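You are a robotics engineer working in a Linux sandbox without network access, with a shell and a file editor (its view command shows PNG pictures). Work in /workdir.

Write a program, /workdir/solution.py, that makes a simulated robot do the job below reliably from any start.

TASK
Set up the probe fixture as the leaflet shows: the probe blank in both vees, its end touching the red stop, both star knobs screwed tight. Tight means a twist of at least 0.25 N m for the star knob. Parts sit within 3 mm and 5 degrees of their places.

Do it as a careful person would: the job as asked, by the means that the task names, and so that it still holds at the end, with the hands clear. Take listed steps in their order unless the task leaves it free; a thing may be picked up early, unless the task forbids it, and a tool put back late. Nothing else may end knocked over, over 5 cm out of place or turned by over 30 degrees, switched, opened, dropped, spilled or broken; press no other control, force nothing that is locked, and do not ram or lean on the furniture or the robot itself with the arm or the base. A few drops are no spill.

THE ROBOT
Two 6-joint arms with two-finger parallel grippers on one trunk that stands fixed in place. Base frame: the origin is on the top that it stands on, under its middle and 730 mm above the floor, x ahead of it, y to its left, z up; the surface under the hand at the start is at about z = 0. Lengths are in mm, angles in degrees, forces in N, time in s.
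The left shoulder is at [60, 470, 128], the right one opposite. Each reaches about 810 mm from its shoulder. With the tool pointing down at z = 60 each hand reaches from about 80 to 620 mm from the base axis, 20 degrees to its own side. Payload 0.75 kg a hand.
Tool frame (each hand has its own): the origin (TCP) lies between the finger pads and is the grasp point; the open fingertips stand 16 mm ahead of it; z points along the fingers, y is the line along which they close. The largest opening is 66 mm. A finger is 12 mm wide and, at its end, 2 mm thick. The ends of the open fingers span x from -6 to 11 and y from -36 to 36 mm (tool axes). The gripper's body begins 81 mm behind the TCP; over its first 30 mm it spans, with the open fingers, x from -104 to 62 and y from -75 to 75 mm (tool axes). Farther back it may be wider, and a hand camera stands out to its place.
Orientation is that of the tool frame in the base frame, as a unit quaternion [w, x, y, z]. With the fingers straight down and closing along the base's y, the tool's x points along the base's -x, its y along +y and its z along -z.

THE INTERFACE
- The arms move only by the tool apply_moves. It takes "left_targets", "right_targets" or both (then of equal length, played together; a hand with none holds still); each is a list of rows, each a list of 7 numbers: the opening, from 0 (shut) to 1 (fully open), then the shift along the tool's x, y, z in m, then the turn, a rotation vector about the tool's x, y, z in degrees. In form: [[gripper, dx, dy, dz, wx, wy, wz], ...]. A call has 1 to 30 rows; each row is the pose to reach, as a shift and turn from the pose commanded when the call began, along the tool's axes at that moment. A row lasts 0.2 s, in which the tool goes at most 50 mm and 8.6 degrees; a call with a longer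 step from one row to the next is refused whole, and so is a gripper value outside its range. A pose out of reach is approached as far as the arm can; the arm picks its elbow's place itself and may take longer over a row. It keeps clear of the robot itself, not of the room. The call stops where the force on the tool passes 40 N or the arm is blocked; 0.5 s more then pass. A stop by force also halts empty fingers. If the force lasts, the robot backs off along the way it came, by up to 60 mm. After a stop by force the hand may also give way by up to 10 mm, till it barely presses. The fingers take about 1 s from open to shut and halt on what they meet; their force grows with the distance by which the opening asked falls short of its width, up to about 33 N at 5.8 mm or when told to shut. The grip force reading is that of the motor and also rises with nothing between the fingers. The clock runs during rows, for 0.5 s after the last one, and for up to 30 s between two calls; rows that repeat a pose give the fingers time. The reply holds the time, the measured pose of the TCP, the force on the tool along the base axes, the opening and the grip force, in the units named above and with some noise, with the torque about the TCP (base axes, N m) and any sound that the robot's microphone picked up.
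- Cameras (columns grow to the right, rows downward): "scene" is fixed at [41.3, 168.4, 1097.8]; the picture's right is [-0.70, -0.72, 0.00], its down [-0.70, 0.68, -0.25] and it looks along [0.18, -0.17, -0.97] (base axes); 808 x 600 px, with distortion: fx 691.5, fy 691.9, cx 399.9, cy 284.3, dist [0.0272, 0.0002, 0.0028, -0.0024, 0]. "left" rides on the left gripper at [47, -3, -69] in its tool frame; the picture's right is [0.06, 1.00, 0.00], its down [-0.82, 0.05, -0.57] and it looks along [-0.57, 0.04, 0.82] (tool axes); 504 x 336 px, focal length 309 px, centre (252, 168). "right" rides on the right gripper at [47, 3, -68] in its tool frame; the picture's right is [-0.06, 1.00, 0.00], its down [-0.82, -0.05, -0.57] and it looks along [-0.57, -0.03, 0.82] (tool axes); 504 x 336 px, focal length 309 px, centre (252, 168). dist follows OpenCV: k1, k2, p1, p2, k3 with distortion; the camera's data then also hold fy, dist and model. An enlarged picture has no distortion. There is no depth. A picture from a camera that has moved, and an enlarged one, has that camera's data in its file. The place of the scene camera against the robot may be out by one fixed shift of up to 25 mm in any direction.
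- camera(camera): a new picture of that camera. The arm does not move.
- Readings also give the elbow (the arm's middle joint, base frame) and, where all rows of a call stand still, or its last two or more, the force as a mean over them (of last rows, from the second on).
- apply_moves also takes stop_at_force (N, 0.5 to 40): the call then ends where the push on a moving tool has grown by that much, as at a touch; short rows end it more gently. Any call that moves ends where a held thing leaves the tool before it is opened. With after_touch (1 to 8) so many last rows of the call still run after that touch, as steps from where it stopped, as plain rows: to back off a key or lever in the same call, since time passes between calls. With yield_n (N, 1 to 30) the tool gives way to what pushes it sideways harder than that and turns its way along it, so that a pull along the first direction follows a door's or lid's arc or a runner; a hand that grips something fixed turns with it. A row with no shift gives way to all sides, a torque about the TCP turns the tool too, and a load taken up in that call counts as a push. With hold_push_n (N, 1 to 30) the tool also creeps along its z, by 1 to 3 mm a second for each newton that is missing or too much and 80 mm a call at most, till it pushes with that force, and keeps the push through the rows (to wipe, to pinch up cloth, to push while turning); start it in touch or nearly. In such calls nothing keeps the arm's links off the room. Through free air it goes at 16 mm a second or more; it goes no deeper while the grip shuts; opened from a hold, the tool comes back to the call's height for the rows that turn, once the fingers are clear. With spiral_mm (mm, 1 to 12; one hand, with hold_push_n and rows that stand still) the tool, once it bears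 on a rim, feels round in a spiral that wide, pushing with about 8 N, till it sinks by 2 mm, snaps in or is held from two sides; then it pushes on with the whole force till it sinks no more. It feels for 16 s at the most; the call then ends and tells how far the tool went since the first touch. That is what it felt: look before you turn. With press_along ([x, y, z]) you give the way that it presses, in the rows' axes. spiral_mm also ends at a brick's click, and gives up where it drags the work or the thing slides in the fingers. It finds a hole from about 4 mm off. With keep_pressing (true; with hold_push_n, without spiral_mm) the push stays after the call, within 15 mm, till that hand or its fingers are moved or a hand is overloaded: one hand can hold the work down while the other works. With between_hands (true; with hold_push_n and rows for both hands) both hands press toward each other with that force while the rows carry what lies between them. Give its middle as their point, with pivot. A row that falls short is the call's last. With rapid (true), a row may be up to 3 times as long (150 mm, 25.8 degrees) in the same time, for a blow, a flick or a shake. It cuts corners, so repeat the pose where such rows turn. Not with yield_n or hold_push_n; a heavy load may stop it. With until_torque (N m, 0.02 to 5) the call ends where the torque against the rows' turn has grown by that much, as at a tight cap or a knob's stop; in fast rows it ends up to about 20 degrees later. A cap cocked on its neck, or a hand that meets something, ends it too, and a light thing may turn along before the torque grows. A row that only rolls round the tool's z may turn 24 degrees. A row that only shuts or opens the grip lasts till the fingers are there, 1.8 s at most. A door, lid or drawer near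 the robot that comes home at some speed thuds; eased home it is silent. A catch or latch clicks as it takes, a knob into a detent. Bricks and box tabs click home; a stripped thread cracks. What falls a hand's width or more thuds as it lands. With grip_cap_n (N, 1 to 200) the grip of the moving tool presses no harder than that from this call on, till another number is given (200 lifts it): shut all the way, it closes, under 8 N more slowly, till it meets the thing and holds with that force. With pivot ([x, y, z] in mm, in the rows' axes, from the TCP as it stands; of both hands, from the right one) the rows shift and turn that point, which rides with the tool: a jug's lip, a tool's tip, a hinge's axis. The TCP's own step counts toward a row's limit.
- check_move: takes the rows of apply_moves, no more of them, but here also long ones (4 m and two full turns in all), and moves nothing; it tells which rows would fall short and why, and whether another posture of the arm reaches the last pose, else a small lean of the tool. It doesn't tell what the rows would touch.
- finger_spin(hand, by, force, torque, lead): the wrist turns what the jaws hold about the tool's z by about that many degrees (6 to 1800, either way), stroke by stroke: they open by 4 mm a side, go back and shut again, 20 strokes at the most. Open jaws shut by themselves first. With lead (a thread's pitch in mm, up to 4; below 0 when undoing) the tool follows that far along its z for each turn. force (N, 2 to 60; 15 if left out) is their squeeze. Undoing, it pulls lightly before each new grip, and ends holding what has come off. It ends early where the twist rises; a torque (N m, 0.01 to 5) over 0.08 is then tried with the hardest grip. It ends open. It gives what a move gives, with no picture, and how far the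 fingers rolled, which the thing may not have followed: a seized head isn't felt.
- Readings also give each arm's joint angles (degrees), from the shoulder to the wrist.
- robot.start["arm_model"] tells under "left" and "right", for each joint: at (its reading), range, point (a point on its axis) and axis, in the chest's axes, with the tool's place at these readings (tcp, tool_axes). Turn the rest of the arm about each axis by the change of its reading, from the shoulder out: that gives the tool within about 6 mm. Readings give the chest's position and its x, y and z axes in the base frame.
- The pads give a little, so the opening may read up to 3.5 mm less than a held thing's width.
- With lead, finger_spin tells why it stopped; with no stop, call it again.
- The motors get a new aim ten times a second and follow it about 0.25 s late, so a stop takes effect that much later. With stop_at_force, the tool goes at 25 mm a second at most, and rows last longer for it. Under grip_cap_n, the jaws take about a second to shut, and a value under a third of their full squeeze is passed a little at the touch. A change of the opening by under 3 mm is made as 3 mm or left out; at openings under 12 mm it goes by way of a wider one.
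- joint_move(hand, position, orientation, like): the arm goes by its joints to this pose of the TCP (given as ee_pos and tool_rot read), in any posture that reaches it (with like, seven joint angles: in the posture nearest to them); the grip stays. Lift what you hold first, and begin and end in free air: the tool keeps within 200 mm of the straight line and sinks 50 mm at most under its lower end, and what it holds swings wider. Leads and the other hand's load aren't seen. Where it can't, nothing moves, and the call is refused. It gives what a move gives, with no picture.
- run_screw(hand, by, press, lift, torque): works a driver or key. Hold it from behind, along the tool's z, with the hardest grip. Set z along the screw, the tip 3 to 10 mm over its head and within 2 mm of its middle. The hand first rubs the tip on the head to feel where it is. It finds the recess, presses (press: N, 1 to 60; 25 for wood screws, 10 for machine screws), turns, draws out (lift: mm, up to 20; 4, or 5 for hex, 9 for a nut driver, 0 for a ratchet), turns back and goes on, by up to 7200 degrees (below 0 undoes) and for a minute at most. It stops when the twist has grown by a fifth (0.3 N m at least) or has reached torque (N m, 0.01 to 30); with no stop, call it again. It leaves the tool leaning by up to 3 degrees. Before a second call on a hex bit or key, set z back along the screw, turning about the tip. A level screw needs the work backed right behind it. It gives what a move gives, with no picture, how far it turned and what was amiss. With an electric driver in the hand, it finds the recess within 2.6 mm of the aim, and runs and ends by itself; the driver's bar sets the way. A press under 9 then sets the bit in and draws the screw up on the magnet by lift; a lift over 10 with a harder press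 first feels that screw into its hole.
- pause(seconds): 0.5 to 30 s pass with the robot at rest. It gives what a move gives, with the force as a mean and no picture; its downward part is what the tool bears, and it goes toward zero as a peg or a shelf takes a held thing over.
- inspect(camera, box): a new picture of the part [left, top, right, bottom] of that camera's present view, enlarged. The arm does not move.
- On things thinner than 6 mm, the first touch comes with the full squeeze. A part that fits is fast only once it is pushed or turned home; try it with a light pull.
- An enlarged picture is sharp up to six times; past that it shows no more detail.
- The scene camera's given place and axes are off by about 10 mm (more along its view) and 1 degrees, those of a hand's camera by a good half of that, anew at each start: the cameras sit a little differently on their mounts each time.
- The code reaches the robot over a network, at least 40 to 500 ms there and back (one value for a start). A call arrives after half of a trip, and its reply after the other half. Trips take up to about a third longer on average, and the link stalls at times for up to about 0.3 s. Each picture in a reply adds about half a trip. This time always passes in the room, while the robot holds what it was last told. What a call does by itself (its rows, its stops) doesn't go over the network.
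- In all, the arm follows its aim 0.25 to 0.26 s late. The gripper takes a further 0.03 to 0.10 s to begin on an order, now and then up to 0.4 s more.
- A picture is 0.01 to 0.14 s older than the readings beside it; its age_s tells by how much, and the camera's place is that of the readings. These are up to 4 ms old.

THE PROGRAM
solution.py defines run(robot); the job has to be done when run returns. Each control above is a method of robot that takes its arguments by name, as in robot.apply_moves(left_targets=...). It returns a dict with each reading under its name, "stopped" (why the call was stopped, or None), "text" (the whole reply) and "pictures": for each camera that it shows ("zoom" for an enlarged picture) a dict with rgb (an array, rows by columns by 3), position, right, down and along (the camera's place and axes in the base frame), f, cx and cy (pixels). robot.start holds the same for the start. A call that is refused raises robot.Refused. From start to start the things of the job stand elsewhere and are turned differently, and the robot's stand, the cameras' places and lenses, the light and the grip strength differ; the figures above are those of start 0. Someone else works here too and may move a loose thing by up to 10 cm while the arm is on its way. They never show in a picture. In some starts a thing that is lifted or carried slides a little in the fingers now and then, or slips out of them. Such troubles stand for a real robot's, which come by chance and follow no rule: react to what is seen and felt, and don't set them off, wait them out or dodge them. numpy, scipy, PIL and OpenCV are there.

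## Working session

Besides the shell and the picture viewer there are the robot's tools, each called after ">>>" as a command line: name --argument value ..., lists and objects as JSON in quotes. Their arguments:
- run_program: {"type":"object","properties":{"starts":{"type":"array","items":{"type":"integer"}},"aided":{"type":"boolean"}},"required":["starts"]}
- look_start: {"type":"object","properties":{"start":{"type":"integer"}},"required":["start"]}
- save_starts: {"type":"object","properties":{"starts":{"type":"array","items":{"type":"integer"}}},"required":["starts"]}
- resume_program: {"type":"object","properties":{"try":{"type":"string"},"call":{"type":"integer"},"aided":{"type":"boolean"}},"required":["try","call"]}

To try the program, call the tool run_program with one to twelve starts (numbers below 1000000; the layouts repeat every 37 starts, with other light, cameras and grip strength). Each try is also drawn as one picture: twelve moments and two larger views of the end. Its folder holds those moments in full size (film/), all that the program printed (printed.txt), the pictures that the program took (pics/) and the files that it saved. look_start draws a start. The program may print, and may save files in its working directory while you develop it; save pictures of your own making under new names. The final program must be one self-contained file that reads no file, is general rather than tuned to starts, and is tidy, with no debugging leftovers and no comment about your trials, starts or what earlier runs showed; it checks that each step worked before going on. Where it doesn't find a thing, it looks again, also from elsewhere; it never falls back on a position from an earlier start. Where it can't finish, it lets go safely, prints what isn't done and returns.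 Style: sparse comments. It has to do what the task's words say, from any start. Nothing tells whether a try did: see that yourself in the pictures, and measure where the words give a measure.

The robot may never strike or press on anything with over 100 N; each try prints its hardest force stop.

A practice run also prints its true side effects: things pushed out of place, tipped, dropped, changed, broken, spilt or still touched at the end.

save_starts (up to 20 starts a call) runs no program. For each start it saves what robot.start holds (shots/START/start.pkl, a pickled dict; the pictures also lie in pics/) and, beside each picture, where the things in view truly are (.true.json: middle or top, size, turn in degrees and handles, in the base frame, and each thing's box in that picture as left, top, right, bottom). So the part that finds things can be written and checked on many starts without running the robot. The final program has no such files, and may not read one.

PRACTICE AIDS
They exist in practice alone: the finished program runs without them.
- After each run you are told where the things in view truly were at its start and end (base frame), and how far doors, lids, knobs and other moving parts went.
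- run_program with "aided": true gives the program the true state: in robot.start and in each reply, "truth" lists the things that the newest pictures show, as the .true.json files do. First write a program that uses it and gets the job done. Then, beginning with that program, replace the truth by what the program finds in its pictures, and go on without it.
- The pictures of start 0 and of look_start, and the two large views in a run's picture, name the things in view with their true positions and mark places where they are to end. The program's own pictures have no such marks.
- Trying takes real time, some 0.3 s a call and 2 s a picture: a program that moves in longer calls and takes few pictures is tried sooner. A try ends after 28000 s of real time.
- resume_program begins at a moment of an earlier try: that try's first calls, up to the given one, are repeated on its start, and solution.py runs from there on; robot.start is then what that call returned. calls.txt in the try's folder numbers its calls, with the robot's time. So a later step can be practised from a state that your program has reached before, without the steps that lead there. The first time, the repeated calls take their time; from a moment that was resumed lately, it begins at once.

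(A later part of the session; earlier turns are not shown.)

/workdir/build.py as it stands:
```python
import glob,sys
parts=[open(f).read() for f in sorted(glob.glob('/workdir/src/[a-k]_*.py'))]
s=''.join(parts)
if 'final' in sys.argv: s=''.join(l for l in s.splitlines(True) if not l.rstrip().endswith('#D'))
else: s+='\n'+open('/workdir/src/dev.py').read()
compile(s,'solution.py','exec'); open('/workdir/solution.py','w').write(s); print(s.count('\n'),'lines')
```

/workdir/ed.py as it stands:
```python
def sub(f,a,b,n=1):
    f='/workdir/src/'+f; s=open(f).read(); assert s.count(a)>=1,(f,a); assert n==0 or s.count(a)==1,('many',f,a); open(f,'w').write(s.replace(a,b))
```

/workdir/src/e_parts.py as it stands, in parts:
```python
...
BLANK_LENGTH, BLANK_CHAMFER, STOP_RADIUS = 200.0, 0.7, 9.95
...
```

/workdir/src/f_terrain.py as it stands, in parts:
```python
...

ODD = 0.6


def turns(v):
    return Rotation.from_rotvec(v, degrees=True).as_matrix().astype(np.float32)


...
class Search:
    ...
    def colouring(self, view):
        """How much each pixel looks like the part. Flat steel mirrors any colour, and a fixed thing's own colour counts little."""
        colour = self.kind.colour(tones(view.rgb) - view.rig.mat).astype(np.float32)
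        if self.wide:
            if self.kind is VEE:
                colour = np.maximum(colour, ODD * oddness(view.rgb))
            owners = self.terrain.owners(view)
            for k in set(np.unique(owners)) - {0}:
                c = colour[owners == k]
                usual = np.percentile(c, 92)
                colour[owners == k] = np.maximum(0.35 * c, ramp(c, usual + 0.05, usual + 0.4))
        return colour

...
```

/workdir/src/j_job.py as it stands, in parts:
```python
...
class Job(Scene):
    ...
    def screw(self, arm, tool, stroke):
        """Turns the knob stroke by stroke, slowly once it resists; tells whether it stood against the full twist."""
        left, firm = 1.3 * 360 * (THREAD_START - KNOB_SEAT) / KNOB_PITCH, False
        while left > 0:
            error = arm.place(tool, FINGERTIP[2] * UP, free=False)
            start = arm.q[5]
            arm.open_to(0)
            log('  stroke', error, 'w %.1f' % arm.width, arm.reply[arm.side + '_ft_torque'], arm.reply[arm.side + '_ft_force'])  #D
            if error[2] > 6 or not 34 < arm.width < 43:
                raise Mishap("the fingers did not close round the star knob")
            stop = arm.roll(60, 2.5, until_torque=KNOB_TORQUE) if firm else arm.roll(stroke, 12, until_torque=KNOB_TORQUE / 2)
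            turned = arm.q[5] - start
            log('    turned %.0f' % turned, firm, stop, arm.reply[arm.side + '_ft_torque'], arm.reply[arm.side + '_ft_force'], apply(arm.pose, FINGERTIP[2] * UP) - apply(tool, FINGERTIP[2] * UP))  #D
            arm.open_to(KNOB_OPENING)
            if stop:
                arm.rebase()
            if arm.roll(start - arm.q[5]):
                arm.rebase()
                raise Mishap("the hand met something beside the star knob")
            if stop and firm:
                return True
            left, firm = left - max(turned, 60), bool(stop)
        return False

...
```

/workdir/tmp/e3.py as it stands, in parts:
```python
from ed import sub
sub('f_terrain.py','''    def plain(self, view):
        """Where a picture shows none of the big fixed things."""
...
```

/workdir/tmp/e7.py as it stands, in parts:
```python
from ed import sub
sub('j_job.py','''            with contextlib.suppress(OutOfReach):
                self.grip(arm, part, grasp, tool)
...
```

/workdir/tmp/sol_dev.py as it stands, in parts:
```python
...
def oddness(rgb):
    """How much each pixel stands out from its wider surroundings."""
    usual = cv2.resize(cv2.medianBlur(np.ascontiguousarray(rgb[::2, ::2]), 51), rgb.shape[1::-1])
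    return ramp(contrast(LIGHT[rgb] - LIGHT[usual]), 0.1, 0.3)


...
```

```bash
cd /workdir && cat src/i_scene.py src/e_parts.py
```

```text
SURVEY = [(480, 140, 180, -10), (480, 160, -170, -25), (260, 100, 150, -10), (320, 450, -135, -5), (420, 460, -90, -10), (460, 450, -60, -10),
          (240, 440, -30, -25), (220, 360, -30, -25), (180, 320, -30, -25), (160, 280, -15, -25), (140, 260, -90, -25), (140, 140, 0, -10),
          (340, 140, 30, -10), (300, 20, 0, -10), (420, 260, 60, -10), (460, 300, 90, -10), (260, -20, 90, -25), (180, 140, 90, -10),
          (380, 380, 150, -10)]
EASIEST_FIRST = [VEE, BLANK, PIN, STOP, SETTER, STRAP, KNOB, POST, WASHER]
LIKELY, SURE = 0.3, 0.42


class Unfinished(Exception):
    """The job cannot be brought to its end."""


class Scene:
    """What the arms have seen of the table, and the ways to see more."""

    def __init__(self, robot):
        self.arms = [Arm(robot, side) for side in ("left", "right")]
        self.calibration = Calibration([arm.rig for arm in self.arms])
        self.boards, self.plate, self.parts, self.busy = [], None, [], None
        self.random = np.random.default_rng(0)
        self.leaflets = [frame(rot([0, 0, -90]), [455, y, 0]) for y in (-110, 150)]
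        self.rebuild()

    def rebuild(self):
        marks = self.boards + [self.plate] * bool(self.plate)
        things = [(shape, mark.T @ T) for mark in marks for shape, T in FURNISHINGS[mark.name]] + [(LEAFLET, T) for T in self.leaflets]
        things += [(shape, frame(p=arm.chain.shoulder * [1, 1, 0])) for arm in self.arms for shape in (ARM_FOOT, ARM_COLUMN)]
        self.bare = Terrain(marks, things + [(POLE, frame())])

    def terrain(self, without=None):
        carried = [arm.held.part for arm in self.arms if arm.held]
        return self.bare.with_parts([part for part in self.parts if part is not without and part not in carried and part.score >= SURE])

    def travel(self, arm, T, rest=2):
        """Moves over the things; the other arm makes room first."""
        if self.busy not in (None, arm):
            self.park(self.busy)
        self.busy = arm
        arm.follow(route(arm, self.terrain(), T), rest=rest)

    def park(self, arm):
        arm.follow(route(arm, self.terrain(), frame(tool_axes(0), [320, 430 * arm.sign, 220])), rest=0)
        self.busy = None

    def sweep(self, arm, scatter=0):
        """Pictures of an arm's half of the table."""
        views, arm.grip = [], 1.0
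        for x, y, yaw, lean in SURVEY:
            dx, dy, turn = self.random.uniform(-scatter, scatter, 3)
            T = frame(tool_axes(yaw * arm.sign + turn, lean), [min(x + dx, 480), min(y + dy, 460) * arm.sign, 195])
            if np.isfinite(posture_cost(arm, T)):
                with contextlib.suppress(Mishap):
                    self.travel(arm, T)
                    views.append(arm.look())
        return views

    def circle(self, arm, point, distance, count, span=None, taken=(), facing=None):
        """Pictures of a point from several sides."""
        views = []
        if not arm.held:
            arm.grip = 1.0
        for T in viewpoints(arm, self.terrain(), point, distance, count, taken, facing):
            with contextlib.suppress(OutOfReach):
                self.travel(arm, T)
            views.append(arm.look(point, span) if span else arm.look())
        if not views:
            raise Mishap("no place was found to look from")
        return views

    def nearest_arm(self, point):
        reach = [abs(np.linalg.norm((point - arm.chain.shoulder)[:2]) - 300) - 150 * (arm is self.busy) for arm in self.arms]
        return self.arms[int(np.argmin(reach))]

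    def find_board(self, arm):
        for scatter in (0, 25, 25):
            views = self.sweep(arm, scatter)
            learn_mat_colour(views)
            board = Landmark(arm.side, BOARD_HALF, BOARD_TOP, is_wood)
            board.search(views, (200, 500), sorted((150 * arm.sign, 450 * arm.sign)), range(-24, 25, 3))
            self.calibration.settle(views, (40, 25, 14, 8, 4, 3), [board])
            log('board', board.place, board.agreement(views))  #D
            if board.agreement(views) > 0.5:
                self.boards.append(board)
                return views
            self.calibration.forget(views)
            arm.rig.set_errors(0 * arm.rig.errors)
        raise Unfinished(f"the {arm.side} board of parts was not found")

    def find_plate(self, views):
        """Finds the plate anew; what is fitted to it moves along."""
        old, plate, terrain = self.plate, plate_mark(), self.terrain()
        if old is None:
            plate.search(views, (150, 470), (-200, 220), range(0, 180, 4))
        else:
            plate.search(views, old.place[0] + [-120, 120], old.place[1] + [-120, 120], old.place[2] + np.arange(-60, 61, 4))
        self.calibration.settle(views, (20, 10, 6), [plate])
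        if old is None:
            shades = []
            for _ in range(2):
                plate.place[2] += 180
                holes = apply(plate.T, np.c_[HOLES, np.full(len(HOLES), PLATE_TOP - 1)])
                shades.append(np.mean(np.concatenate([view.tones(view.project(holes))[view.clear(view.project(holes)), 0] for view in views])))
            plate.place[2] += 180 * (shades[0] < shades[1])
        self.calibration.settle(views, (4, 3, 2), [plate])
        log('plate', plate.place, plate.agreement(views))  #D
        if plate.agreement(views) < 0.4:
            self.calibration.sightings = {key: seen for key, seen in self.calibration.sightings.items() if key[1] is not plate}
            return False
        for part in self.parts:
            if part.seat is not None:
                part.T = plate.T @ inv(old.T) @ part.T
        self.plate = plate
        self.rebuild()
        return True

    def check_plate(self, arm, view):
        """Ties the arm to the plate by one more picture; tells whether the plate was where it had been."""
        cover = self.terrain().hides
        log('  plate agreement %.2f' % self.plate.agreement([view], cover))  #D
        if self.plate.agreement([view], cover) > 0.45:
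            self.calibration.measure([view], 2, [self.plate], cover)
            self.calibration.solve(0.5, 1)
            return True
        for distance in (230, 290):
            views = self.circle(arm, self.plate.T[:3, 3] + PLATE_TOP * UP, distance, 4)
            if self.plate.agreement(views, cover) > 0.5:
                self.calibration.settle(views + [view], (4, 2), [self.plate], cover)
                return False
            if self.find_plate(views):
                return False
        raise Mishap("the plate was lost from sight")

    def find_fingers(self, arm):
        for point in [self.plate.T[:3, 3]] + [board.T[:3, 3] for board in self.boards if board.name == arm.side] * 2:
            with contextlib.suppress(Mishap):
                views = self.circle(arm, point + PLATE_TOP * UP, 190, 3)
                self.calibration.settle(views, (4, 2), self.boards + [self.plate], self.terrain().hides)
                shots = views[-1:]
                for width in (36, 10):
                    arm.open_to(width)
                    arm.send([arm.aim])
                    shots.append(arm.look())
                misfit = arm.rig.locate_fingers(shots + [arm.look(apply(arm.pose, FINGERTIP), 30)])
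                log('fingers', misfit, (arm.rig.bracket @ inv(arm.rig.mount))[:3, 3])  #D
                if misfit < 0.7:
                    return
        raise Unfinished(f"the {arm.side} camera did not show its fingers clearly")

    def survey(self):
        for arm in self.arms[::-1]:
            arm.rebase()
            with contextlib.suppress(Mishap):
                self.park(arm)
        sweeps = {arm.side: self.find_board(arm) for arm in self.arms}
        views = sweeps["left"] + sweeps["right"]
        for arm in self.arms:
            if self.find_plate(views):
                break
            views += self.sweep(arm, 25)
        if not self.plate:
            raise Unfinished("the plate was not found")
        self.calibration.settle(views, (3, 2), self.boards + [self.plate])
        self.mat = ground_map(views, is_mat)
        self.leaflets = [find_leaflet(self.bare, ground_map(views, is_paper), self.mat)]
        self.rebuild()
        for arm in self.arms[::-1]:
            self.find_fingers(arm)
        for view in views:
            view.refresh()
        X = self.bare.grid()
        for kind in EASIEST_FIRST:
            half = (X[..., 1] * (1 if kind.side == "left" else -1) > 30) & (self.bare.floor < PLATE_TOP)
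            self.spot(kind, sweeps[kind.side], X[half], len(kind.seats))
        for view in views:
            view.gaps = view.owners = None

    def spot(self, kind, views, ground, count):
        """Notes the parts of a kind that some wide pictures suggest; the search is deepened while some are missing."""
        ground, doubtful = ground[(ground[:, 0] > 40) & (ground[:, 0] < 610) & (np.abs(ground[:, 1]) < 530)], []
        for guesses in (14000, 50000):
            terrain = self.terrain()
            free = terrain.under(ground) <= np.maximum(self.bare.under(ground), terrain.floor[terrain.cells(ground)])
            for part in Search(kind, views, terrain, True).find(ground[free], guesses):
                if part.score > LIKELY / 2 and not any(other.score >= SURE for other in self.twins(part)):
                    log('spot', kind.name, guesses, '%s t%.0f s%.2f %s;' % (part.centre.round(), angle_between(part.T[:3, 2], UP), part.score, truth_gap(self, part)))  #D
                    sure = part.score >= SURE and count > 0
                    (self.parts if sure else doubtful).append(part)
                    count -= sure
            if not count:
                break
        for part in sorted(doubtful, key=lambda part: -part.score)[:count + 2]:
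            if not any(other.kind is kind for other in self.twins(part)):
                part.score = min(part.score, SURE - 0.01)
                self.parts.append(part)

    def twins(self, part):
        return [other for other in self.parts if np.linalg.norm(other.centre - part.centre) < 7]

    def around(self, point, radius):
        X = self.bare.grid()
        return X[np.linalg.norm((X - point)[..., :2], axis=-1) < radius]

    def examine(self, part):
        """Looks closely at a part; tells whether it is there, and if so leaves it measured."""
        kind, arm = part.kind, self.nearest_arm(part.centre)
        points = apply(part.T, [(0, 0, 25), (0, 0, 174)]) if kind is BLANK else [part.centre]
        views = [view for point in points for view in self.circle(arm, point, 150, 2, min(2 * kind.shape.radius + 40, 120))]
        terrain, ground = self.terrain(part), self.around(part.centre, 16)
        best = Search(kind, views, terrain).study(ground, part.T, (4000,))
        if best.score > 0.08 and (best.score < 0.58 or best.T[2, 2] < 0.999):
            log('examine first', kind.name, best.centre, 'tilt %.0f score %.2f' % (angle_between(best.T[:3, 2], UP), best.score))  #D
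            with contextlib.suppress(Mishap):
                views += self.circle(arm, best.centre, 140, 1, min(2 * kind.shape.radius + 30, 120), views)
            best = Search(kind, views, terrain).study(ground, best.T, (4000,) if kind is BLANK else (4000, 12000, 30000))
        log('examine', kind.name, best.centre, 'moved', best.centre - part.centre, 'tilt %.0f score %.2f' % (angle_between(best.T[:3, 2], UP), best.score), truth_gap(self, best))  #D
        note_fit(kind, best.T, views, terrain, part.T)  #D
        twins = [other for other in self.twins(best) if other is not part]
        if best.score < SURE or any(other.seat is not None for other in twins):
            return False
        self.parts = [other for other in self.parts if other not in twins or other.kind is not kind]
        part.T, part.score, part.views = best.T, best.score, views
        return True

    def locate(self, kind):
        """A loose part of a kind, measured; the search widens from where one was last seen to the whole table."""
        sweeps = sorted(self.arms, key=lambda arm: arm.side != kind.side) * 2
        for _ in range(30):
            loose = [part for part in self.parts if part.kind is kind and part.seat is None]
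            part = max(loose, key=lambda part: part.score + bool(part.views) + part.favour, default=None)
            if part and (part.favour > -1 or not sweeps):
                part.favour -= 0.4
                if part.views or self.examine(part):
                    return part
                self.parts.remove(part)
                if part.score >= SURE:
                    views = self.circle(self.nearest_arm(part.centre), part.centre, 250, 5)
                    self.spot(kind, views, self.around(part.centre, 135), 1)
            elif sweeps:
                for part in loose:
                    part.favour = 0.0
                self.spot(kind, self.sweep(sweeps.pop(0), 25), self.bare.grid().reshape(-1, 3), 1)
            else:
                break
        raise Unfinished(f"a {kind.name} was not found")


FULL_WIDTH = 66.0
FINGERTIP = np.array([3.4, 0.0, 16.0])


def spun(count):
    return [frame(rot([0, 0, 360 * k / count])) for k in range(count)]


def either_end(length):
    return spun(24) + [frame(rot([0, 180, 0]), [0, 0, length]) @ T for T in spun(24)]


def on_plate(x, y, z, R=None):
    return frame(R, [x, y, PLATE_TOP + z])


def both_ways(*angles):
    return sorted({sign * a for a in angles for sign in (-1, 1)})


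class Kind:
    """A kind of part.

    likenesses: motions that leave it as it was. rests: turns in which it stays on a flat top, with the risk of leaving it so.
    holds: rows of the point between the pads, the grip's turn, the width there, and depths behind the fingertips.
    spare: more such rows, for a part that is hemmed in.
    entry: the height over its seat at which its point meets its mate. lift: how high the boards may hold it.
    """

    LEANS = both_ways(0, 10, 20, 30, 40, 45, 50, 60, 75, 90, 105, 120, 130, 135, 140, 150, 165, 180)[1:]

    def __init__(self, name, side, colour, shape, likenesses, rests, holds, spare, seats, entry, point=(0, 0, 0), lift=0):
        self.name, self.side, self.colour, self.shape, self.seats, self.entry = name, side, colour, shape, seats, entry
        self.likenesses, self.point, self.lift = np.array(likenesses), np.array(point, float), lift
        self.round = len(likenesses) > 2
        self.rests, self.risks = [rot(turn) for turn, _ in rests], [risk for _, risk in rests]
        rows = [(frame(rot(turn), at) @ frame(rot([0, 180 - lean, 0])) @ frame(p=[0, 0, depth] - FINGERTIP), width, 0.3 * k, at)
                for at, turn, width, depths in holds + spare for lean in self.LEANS for k, depth in enumerate(depths)]
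        self.grasps, self.widths, self.flaws, self.pinches = (np.array(column, float) for column in zip(*rows))
        self.usual = len(self.LEANS) * sum(len(depths) for *_, depths in holds)
        self.flaws[self.usual:] += 3

    def holds(self, spare=False):
        return tuple(column[:None if spare else self.usual] for column in (self.grasps, self.widths, self.flaws))

    def lowest(self, T):
        return apply(T, self.shape.corners)[:, 2].min()

    def rolls(self, T):
        return self.round and abs(T[2, 2]) < 0.9

    def levelled(self, T):
        """The same place; a round part that lies is spun until its x axis is level."""
        up = T[2, :3]
        if not self.round or abs(up[2]) > 0.995:
            return T
        return T @ frame(rot([0, 0, azimuth(up) - 90]))

    def rested(self, T, terrain):
        """The nearest way to rest on the floor, if the pose is that but for the error of measuring."""
        floor = terrain.floor[terrain.cells(apply(T, self.shape.centre))]
        ups = np.array([R[2] @ L[:3, :3] for R in self.rests for L in self.likenesses]) @ self.levelled(T)[:3, :3].T
        up = ups[ups[:, 2].argmax()]
        if angle_between(up, UP) > min(7, 130 / self.shape.radius):
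            return None
        T = nudged(T, np.r_[np.degrees(np.cross(up, UP)), 0, 0, 0], apply(T, self.shape.centre))
        gap = min((self.lowest(T) - floor - lift for lift in (0, self.lift)), key=abs)
        return shifted(T, -gap * UP) if abs(gap) < 2 + self.shape.radius / 50 else T


UPRIGHT, LYING, INVERTED, ON_SIDE = (0, 0, 0), (90, 0, 0), (180, 0, 0), (0, 90, 0)
ACROSS = [(0, 0, 90), (0, 0, -90)]
SPIGOT = [(3.2, 0), (4, 0.8), (4, 12)]
STRAP_SEAT, THREAD_START = 23.3, 46.0
WASHER_SEAT, KNOB_SEAT = STRAP_SEAT + 11, STRAP_SEAT + 15
BLANK_LENGTH, BLANK_CHAMFER, STOP_RADIUS = 200.0, 0.7, 9.95



def endwise(length, *sides):
    """Holds on the two ends of a round part, so far beside its axis."""
    return [((side, 0, length / 2), LYING, length, (3, 1)) for side in sides]


PIN = Kind("dowel pin", "left", is_polished, turned([(3.2, 0), (3.95, 0.8), (3.95, 29.2), (3.2, 30)]), either_end(30),
           [(UPRIGHT, 0.5), (LYING, 2)], [((0, 0, 23), UPRIGHT, 8, (4, 2, 0.5, -0.7, -2.2))], endwise(30, 0, 3.5),
           [on_plate(x, y, -14) for x, y in HOLES[:4]], 14)
VEE = Kind("vee block", "left", is_steel,
           block(28.1, [(-26, 22), (-3.45, 22), (0, 18.5), (3.45, 22), (26, 22)], [(-17, 5.05), (17, 5.05)]), spun(2),
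           [(UPRIGHT, 0), (ON_SIDE, 0), (LYING, 0.5), (INVERTED, 0)],
           [((0, 0, 13), turn, 28, (5, 2)) for turn in ACROSS] + [((0, 0, 13), UPRIGHT, 52, (5, 2))],
           [((0, y, 11), turn, 28, (2,)) for turn in ACROSS for y in (-15, 15)] + [((x, 8, 11), LYING, 22, (4,)) for x in (-6, 6)],
           [on_plate(x, -25, 0) for x in (-50, 50)], 16)
SETTER = Kind("height setter", "right", is_brass, turned([*SPIGOT, (12, 12), (12, 26.7), (6.9, 26.7), (6.9, 34.4)]), spun(24),
              [(UPRIGHT, 1.5), (LYING, 2), (INVERTED, 0)], [((0, 0, 21), UPRIGHT, 24, (4, 2))],
              endwise(34.4, 0) + [((0, 0, 6), UPRIGHT, 8, (2, 0))], [on_plate(*HOLES[4], -12)], 12)
STOP = Kind("end stop", "right", is_red, turned([*SPIGOT, (STOP_RADIUS, 12), (STOP_RADIUS, 42.9), (8.8, 44)]), spun(24),
            [(UPRIGHT, 1.5), (LYING, 2), (INVERTED, 0)], [((0, 0, 30), UPRIGHT, 20, (6, 4, 2))],
            endwise(44, 0) + [((0, 0, z), UPRIGHT, width, (3, 1)) for z, width in ((5, 8), (19, 20), (38, 20))], [on_plate(*HOLES[5], -12)], 12)
POST = Kind("heel post", "right", is_black, turned([*SPIGOT, (7.9, 12), (7.9, 35.3), (2.95, 35.3), (2.95, 42.5), (2.2, 43.3)]), spun(24),
            [(UPRIGHT, 1.5), (LYING, 2)], [((0, 0, 25), UPRIGHT, 16, (6, 4, 2))],
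            endwise(43.3, 0) + [((0, 0, z), UPRIGHT, width, (3, 1)) for z, width in ((5, 8), (17, 16), (31, 16))],
            [on_plate(x, y, -12) for x, y in HOLES[6:]], 12)
BLANK = Kind("probe blank", "left", is_polished, turned([(2, BLANK_CHAMFER), (2, BLANK_LENGTH - BLANK_CHAMFER)]), either_end(BLANK_LENGTH),
             [(LYING, 2)], [(BLANK_LENGTH / 2 * UP, UPRIGHT, 4, (4, 1.2))], [(z * UP, UPRIGHT, 4, (1.2, 0.5)) for z in (100, 85, 65, 40)],
             [on_plate(HOLES[5][0] - STOP_RADIUS - BLANK_LENGTH, -25, 21.3, rot(ON_SIDE))], 3, BLANK_LENGTH / 2 * UP, lift=20)
STRAP = Kind("strap clamp", "right", is_blue, block(21.8, [(-44.9, 4.4), (-23, 11), (44.9, 11)], [(4, 4.4), (35.7, 3.8)]), spun(1),
             [(UPRIGHT, 0), (INVERTED, 0), (ON_SIDE, 0), ((0, -90, 0), 0), ((-90, 0, 0), 2)],
             [((0, 4, 6), turn, 22, (3, 1)) for turn in ACROSS] + [((0, 0, 5.5), (turn, 0, 0), 11, (3,)) for turn in (-90, 90)],
             [((0, y, 5.5), turn, width, (2,)) for y in (-18, 22, 38) for turn, width in ((ACROSS[0], 22), (ACROSS[1], 22), (LYING, 11))],
             [on_plate(x, y - 4, STRAP_SEAT) for x, y in STUDS], STUD_TOP - STRAP_SEAT, (0, 4, 0))
WASHER = Kind("washer", "right", is_steel, turned([(10.8, 0), (10.8, 4)], [(4.6, 4)]), spun(24),
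              [(UPRIGHT, 0)], [((0, 0, 2), UPRIGHT, 22, (3, 1.2, 0))], [],
              [on_plate(x, y, WASHER_SEAT) for x, y in STUDS], STUD_TOP - WASHER_SEAT, lift=8)
KNOB = Kind("star knob", "right", is_black,
            turned([(8.9, 0), (8.9, 9.5), (14, 9.5, 0.9), (19.9, 12.7, 2.2), (19.9, 22.6, 2.2), (16.4, 25, 1.5)], [(6.6, 25), (4.7, 25), (4.7, 0), (8.8, 0)], 7),
            spun(24), [(UPRIGHT, 0), ((45, 0, 0), 1), (LYING, 4), (INVERTED, 0)], [((0, 0, 18), UPRIGHT, 40, (6, 3))], endwise(25, 4),
            [on_plate(x, y, THREAD_START) for x, y in STUDS], STUD_TOP - THREAD_START)
STEPS = [PIN, VEE, SETTER, STOP, POST, BLANK, STRAP, WASHER, KNOB]
RINGED = STRAP, WASHER, KNOB


class Part:
    def __init__(self, kind, T, score=0.0, evidence=0.0):
        self.kind, self.T, self.score, self.evidence = kind, T, score, evidence
        self.seat, self.views, self.shunned, self.favour, self.faintest = None, [], [], 0.0, 0.25

    @property
    def centre(self):
        return apply(self.T, self.kind.shape.centre)
```

```bash
cd /workdir && python - <<'EOF'
from ed import sub
sub('f_terrain.py', '''ODD = 0.6


def turns(v):''', '''def turns(v):''')
sub('f_terrain.py', 'ODD * oddness(view.rgb)', '0.6 * oddness(view.rgb)')
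sub('j_job.py', '''            if stop and firm:
                return True
            left, firm = left - max(turned, 60), bool(stop)''', '''            resisted = "torque" in (stop or "")
            if resisted and firm:
                return True
            left, firm = left - max(turned, 60), resisted''')
sub('e_parts.py', '''BLANK_LENGTH, BLANK_CHAMFER, STOP_RADIUS = 200.0, 0.7, 9.95



def endwise''', '''BLANK_LENGTH, BLANK_CHAMFER, STOP_RADIUS = 200.0, 0.7, 9.95


def endwise''')
EOF
grep -h "turned" runs/018_start2/log.txt | tail -5; python build.py && python lint.py | grep -v "unused local"; rm -rf old/src_run020; cp -r src old/src_run020
```

```text
846|1459     turned 299 False None [0.16, -0.35, 0.04] [-4.1, -7.6, 0.1] [ 0.07  0.96 -0.1 ]
851|1472     turned 299 False None [-0.05, -0.04, 0.04] [1.3, 1.9, -11.7] [-0.31  2.59  2.49]
856|1485     turned 299 False None [0.1, 0.26, 0.1] [-1.3, -0.5, 0.6] [-0.26  1.13 -1.36]
861|1495     turned 99 False stopped in row 10 (right hand): the torque grew by the amount asked; the commanded pose is now the measured one [-0.06, 0.17, -0.2] [1.5, 1.7, 0.5] [-0.02 -0.18 -0.85]
867|1506     turned 22 True stopped in row 11 (right hand): the torque grew by the amount asked; the commanded pose is now the measured one [0.06, 0.12, -0.14] [0.4, 0.8, 0.0] [1.34 0.26 2.58]
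2266 lines
never read: ['__getattr__', 'better', 'call', 'cover', 'marks', 'shifts']
```

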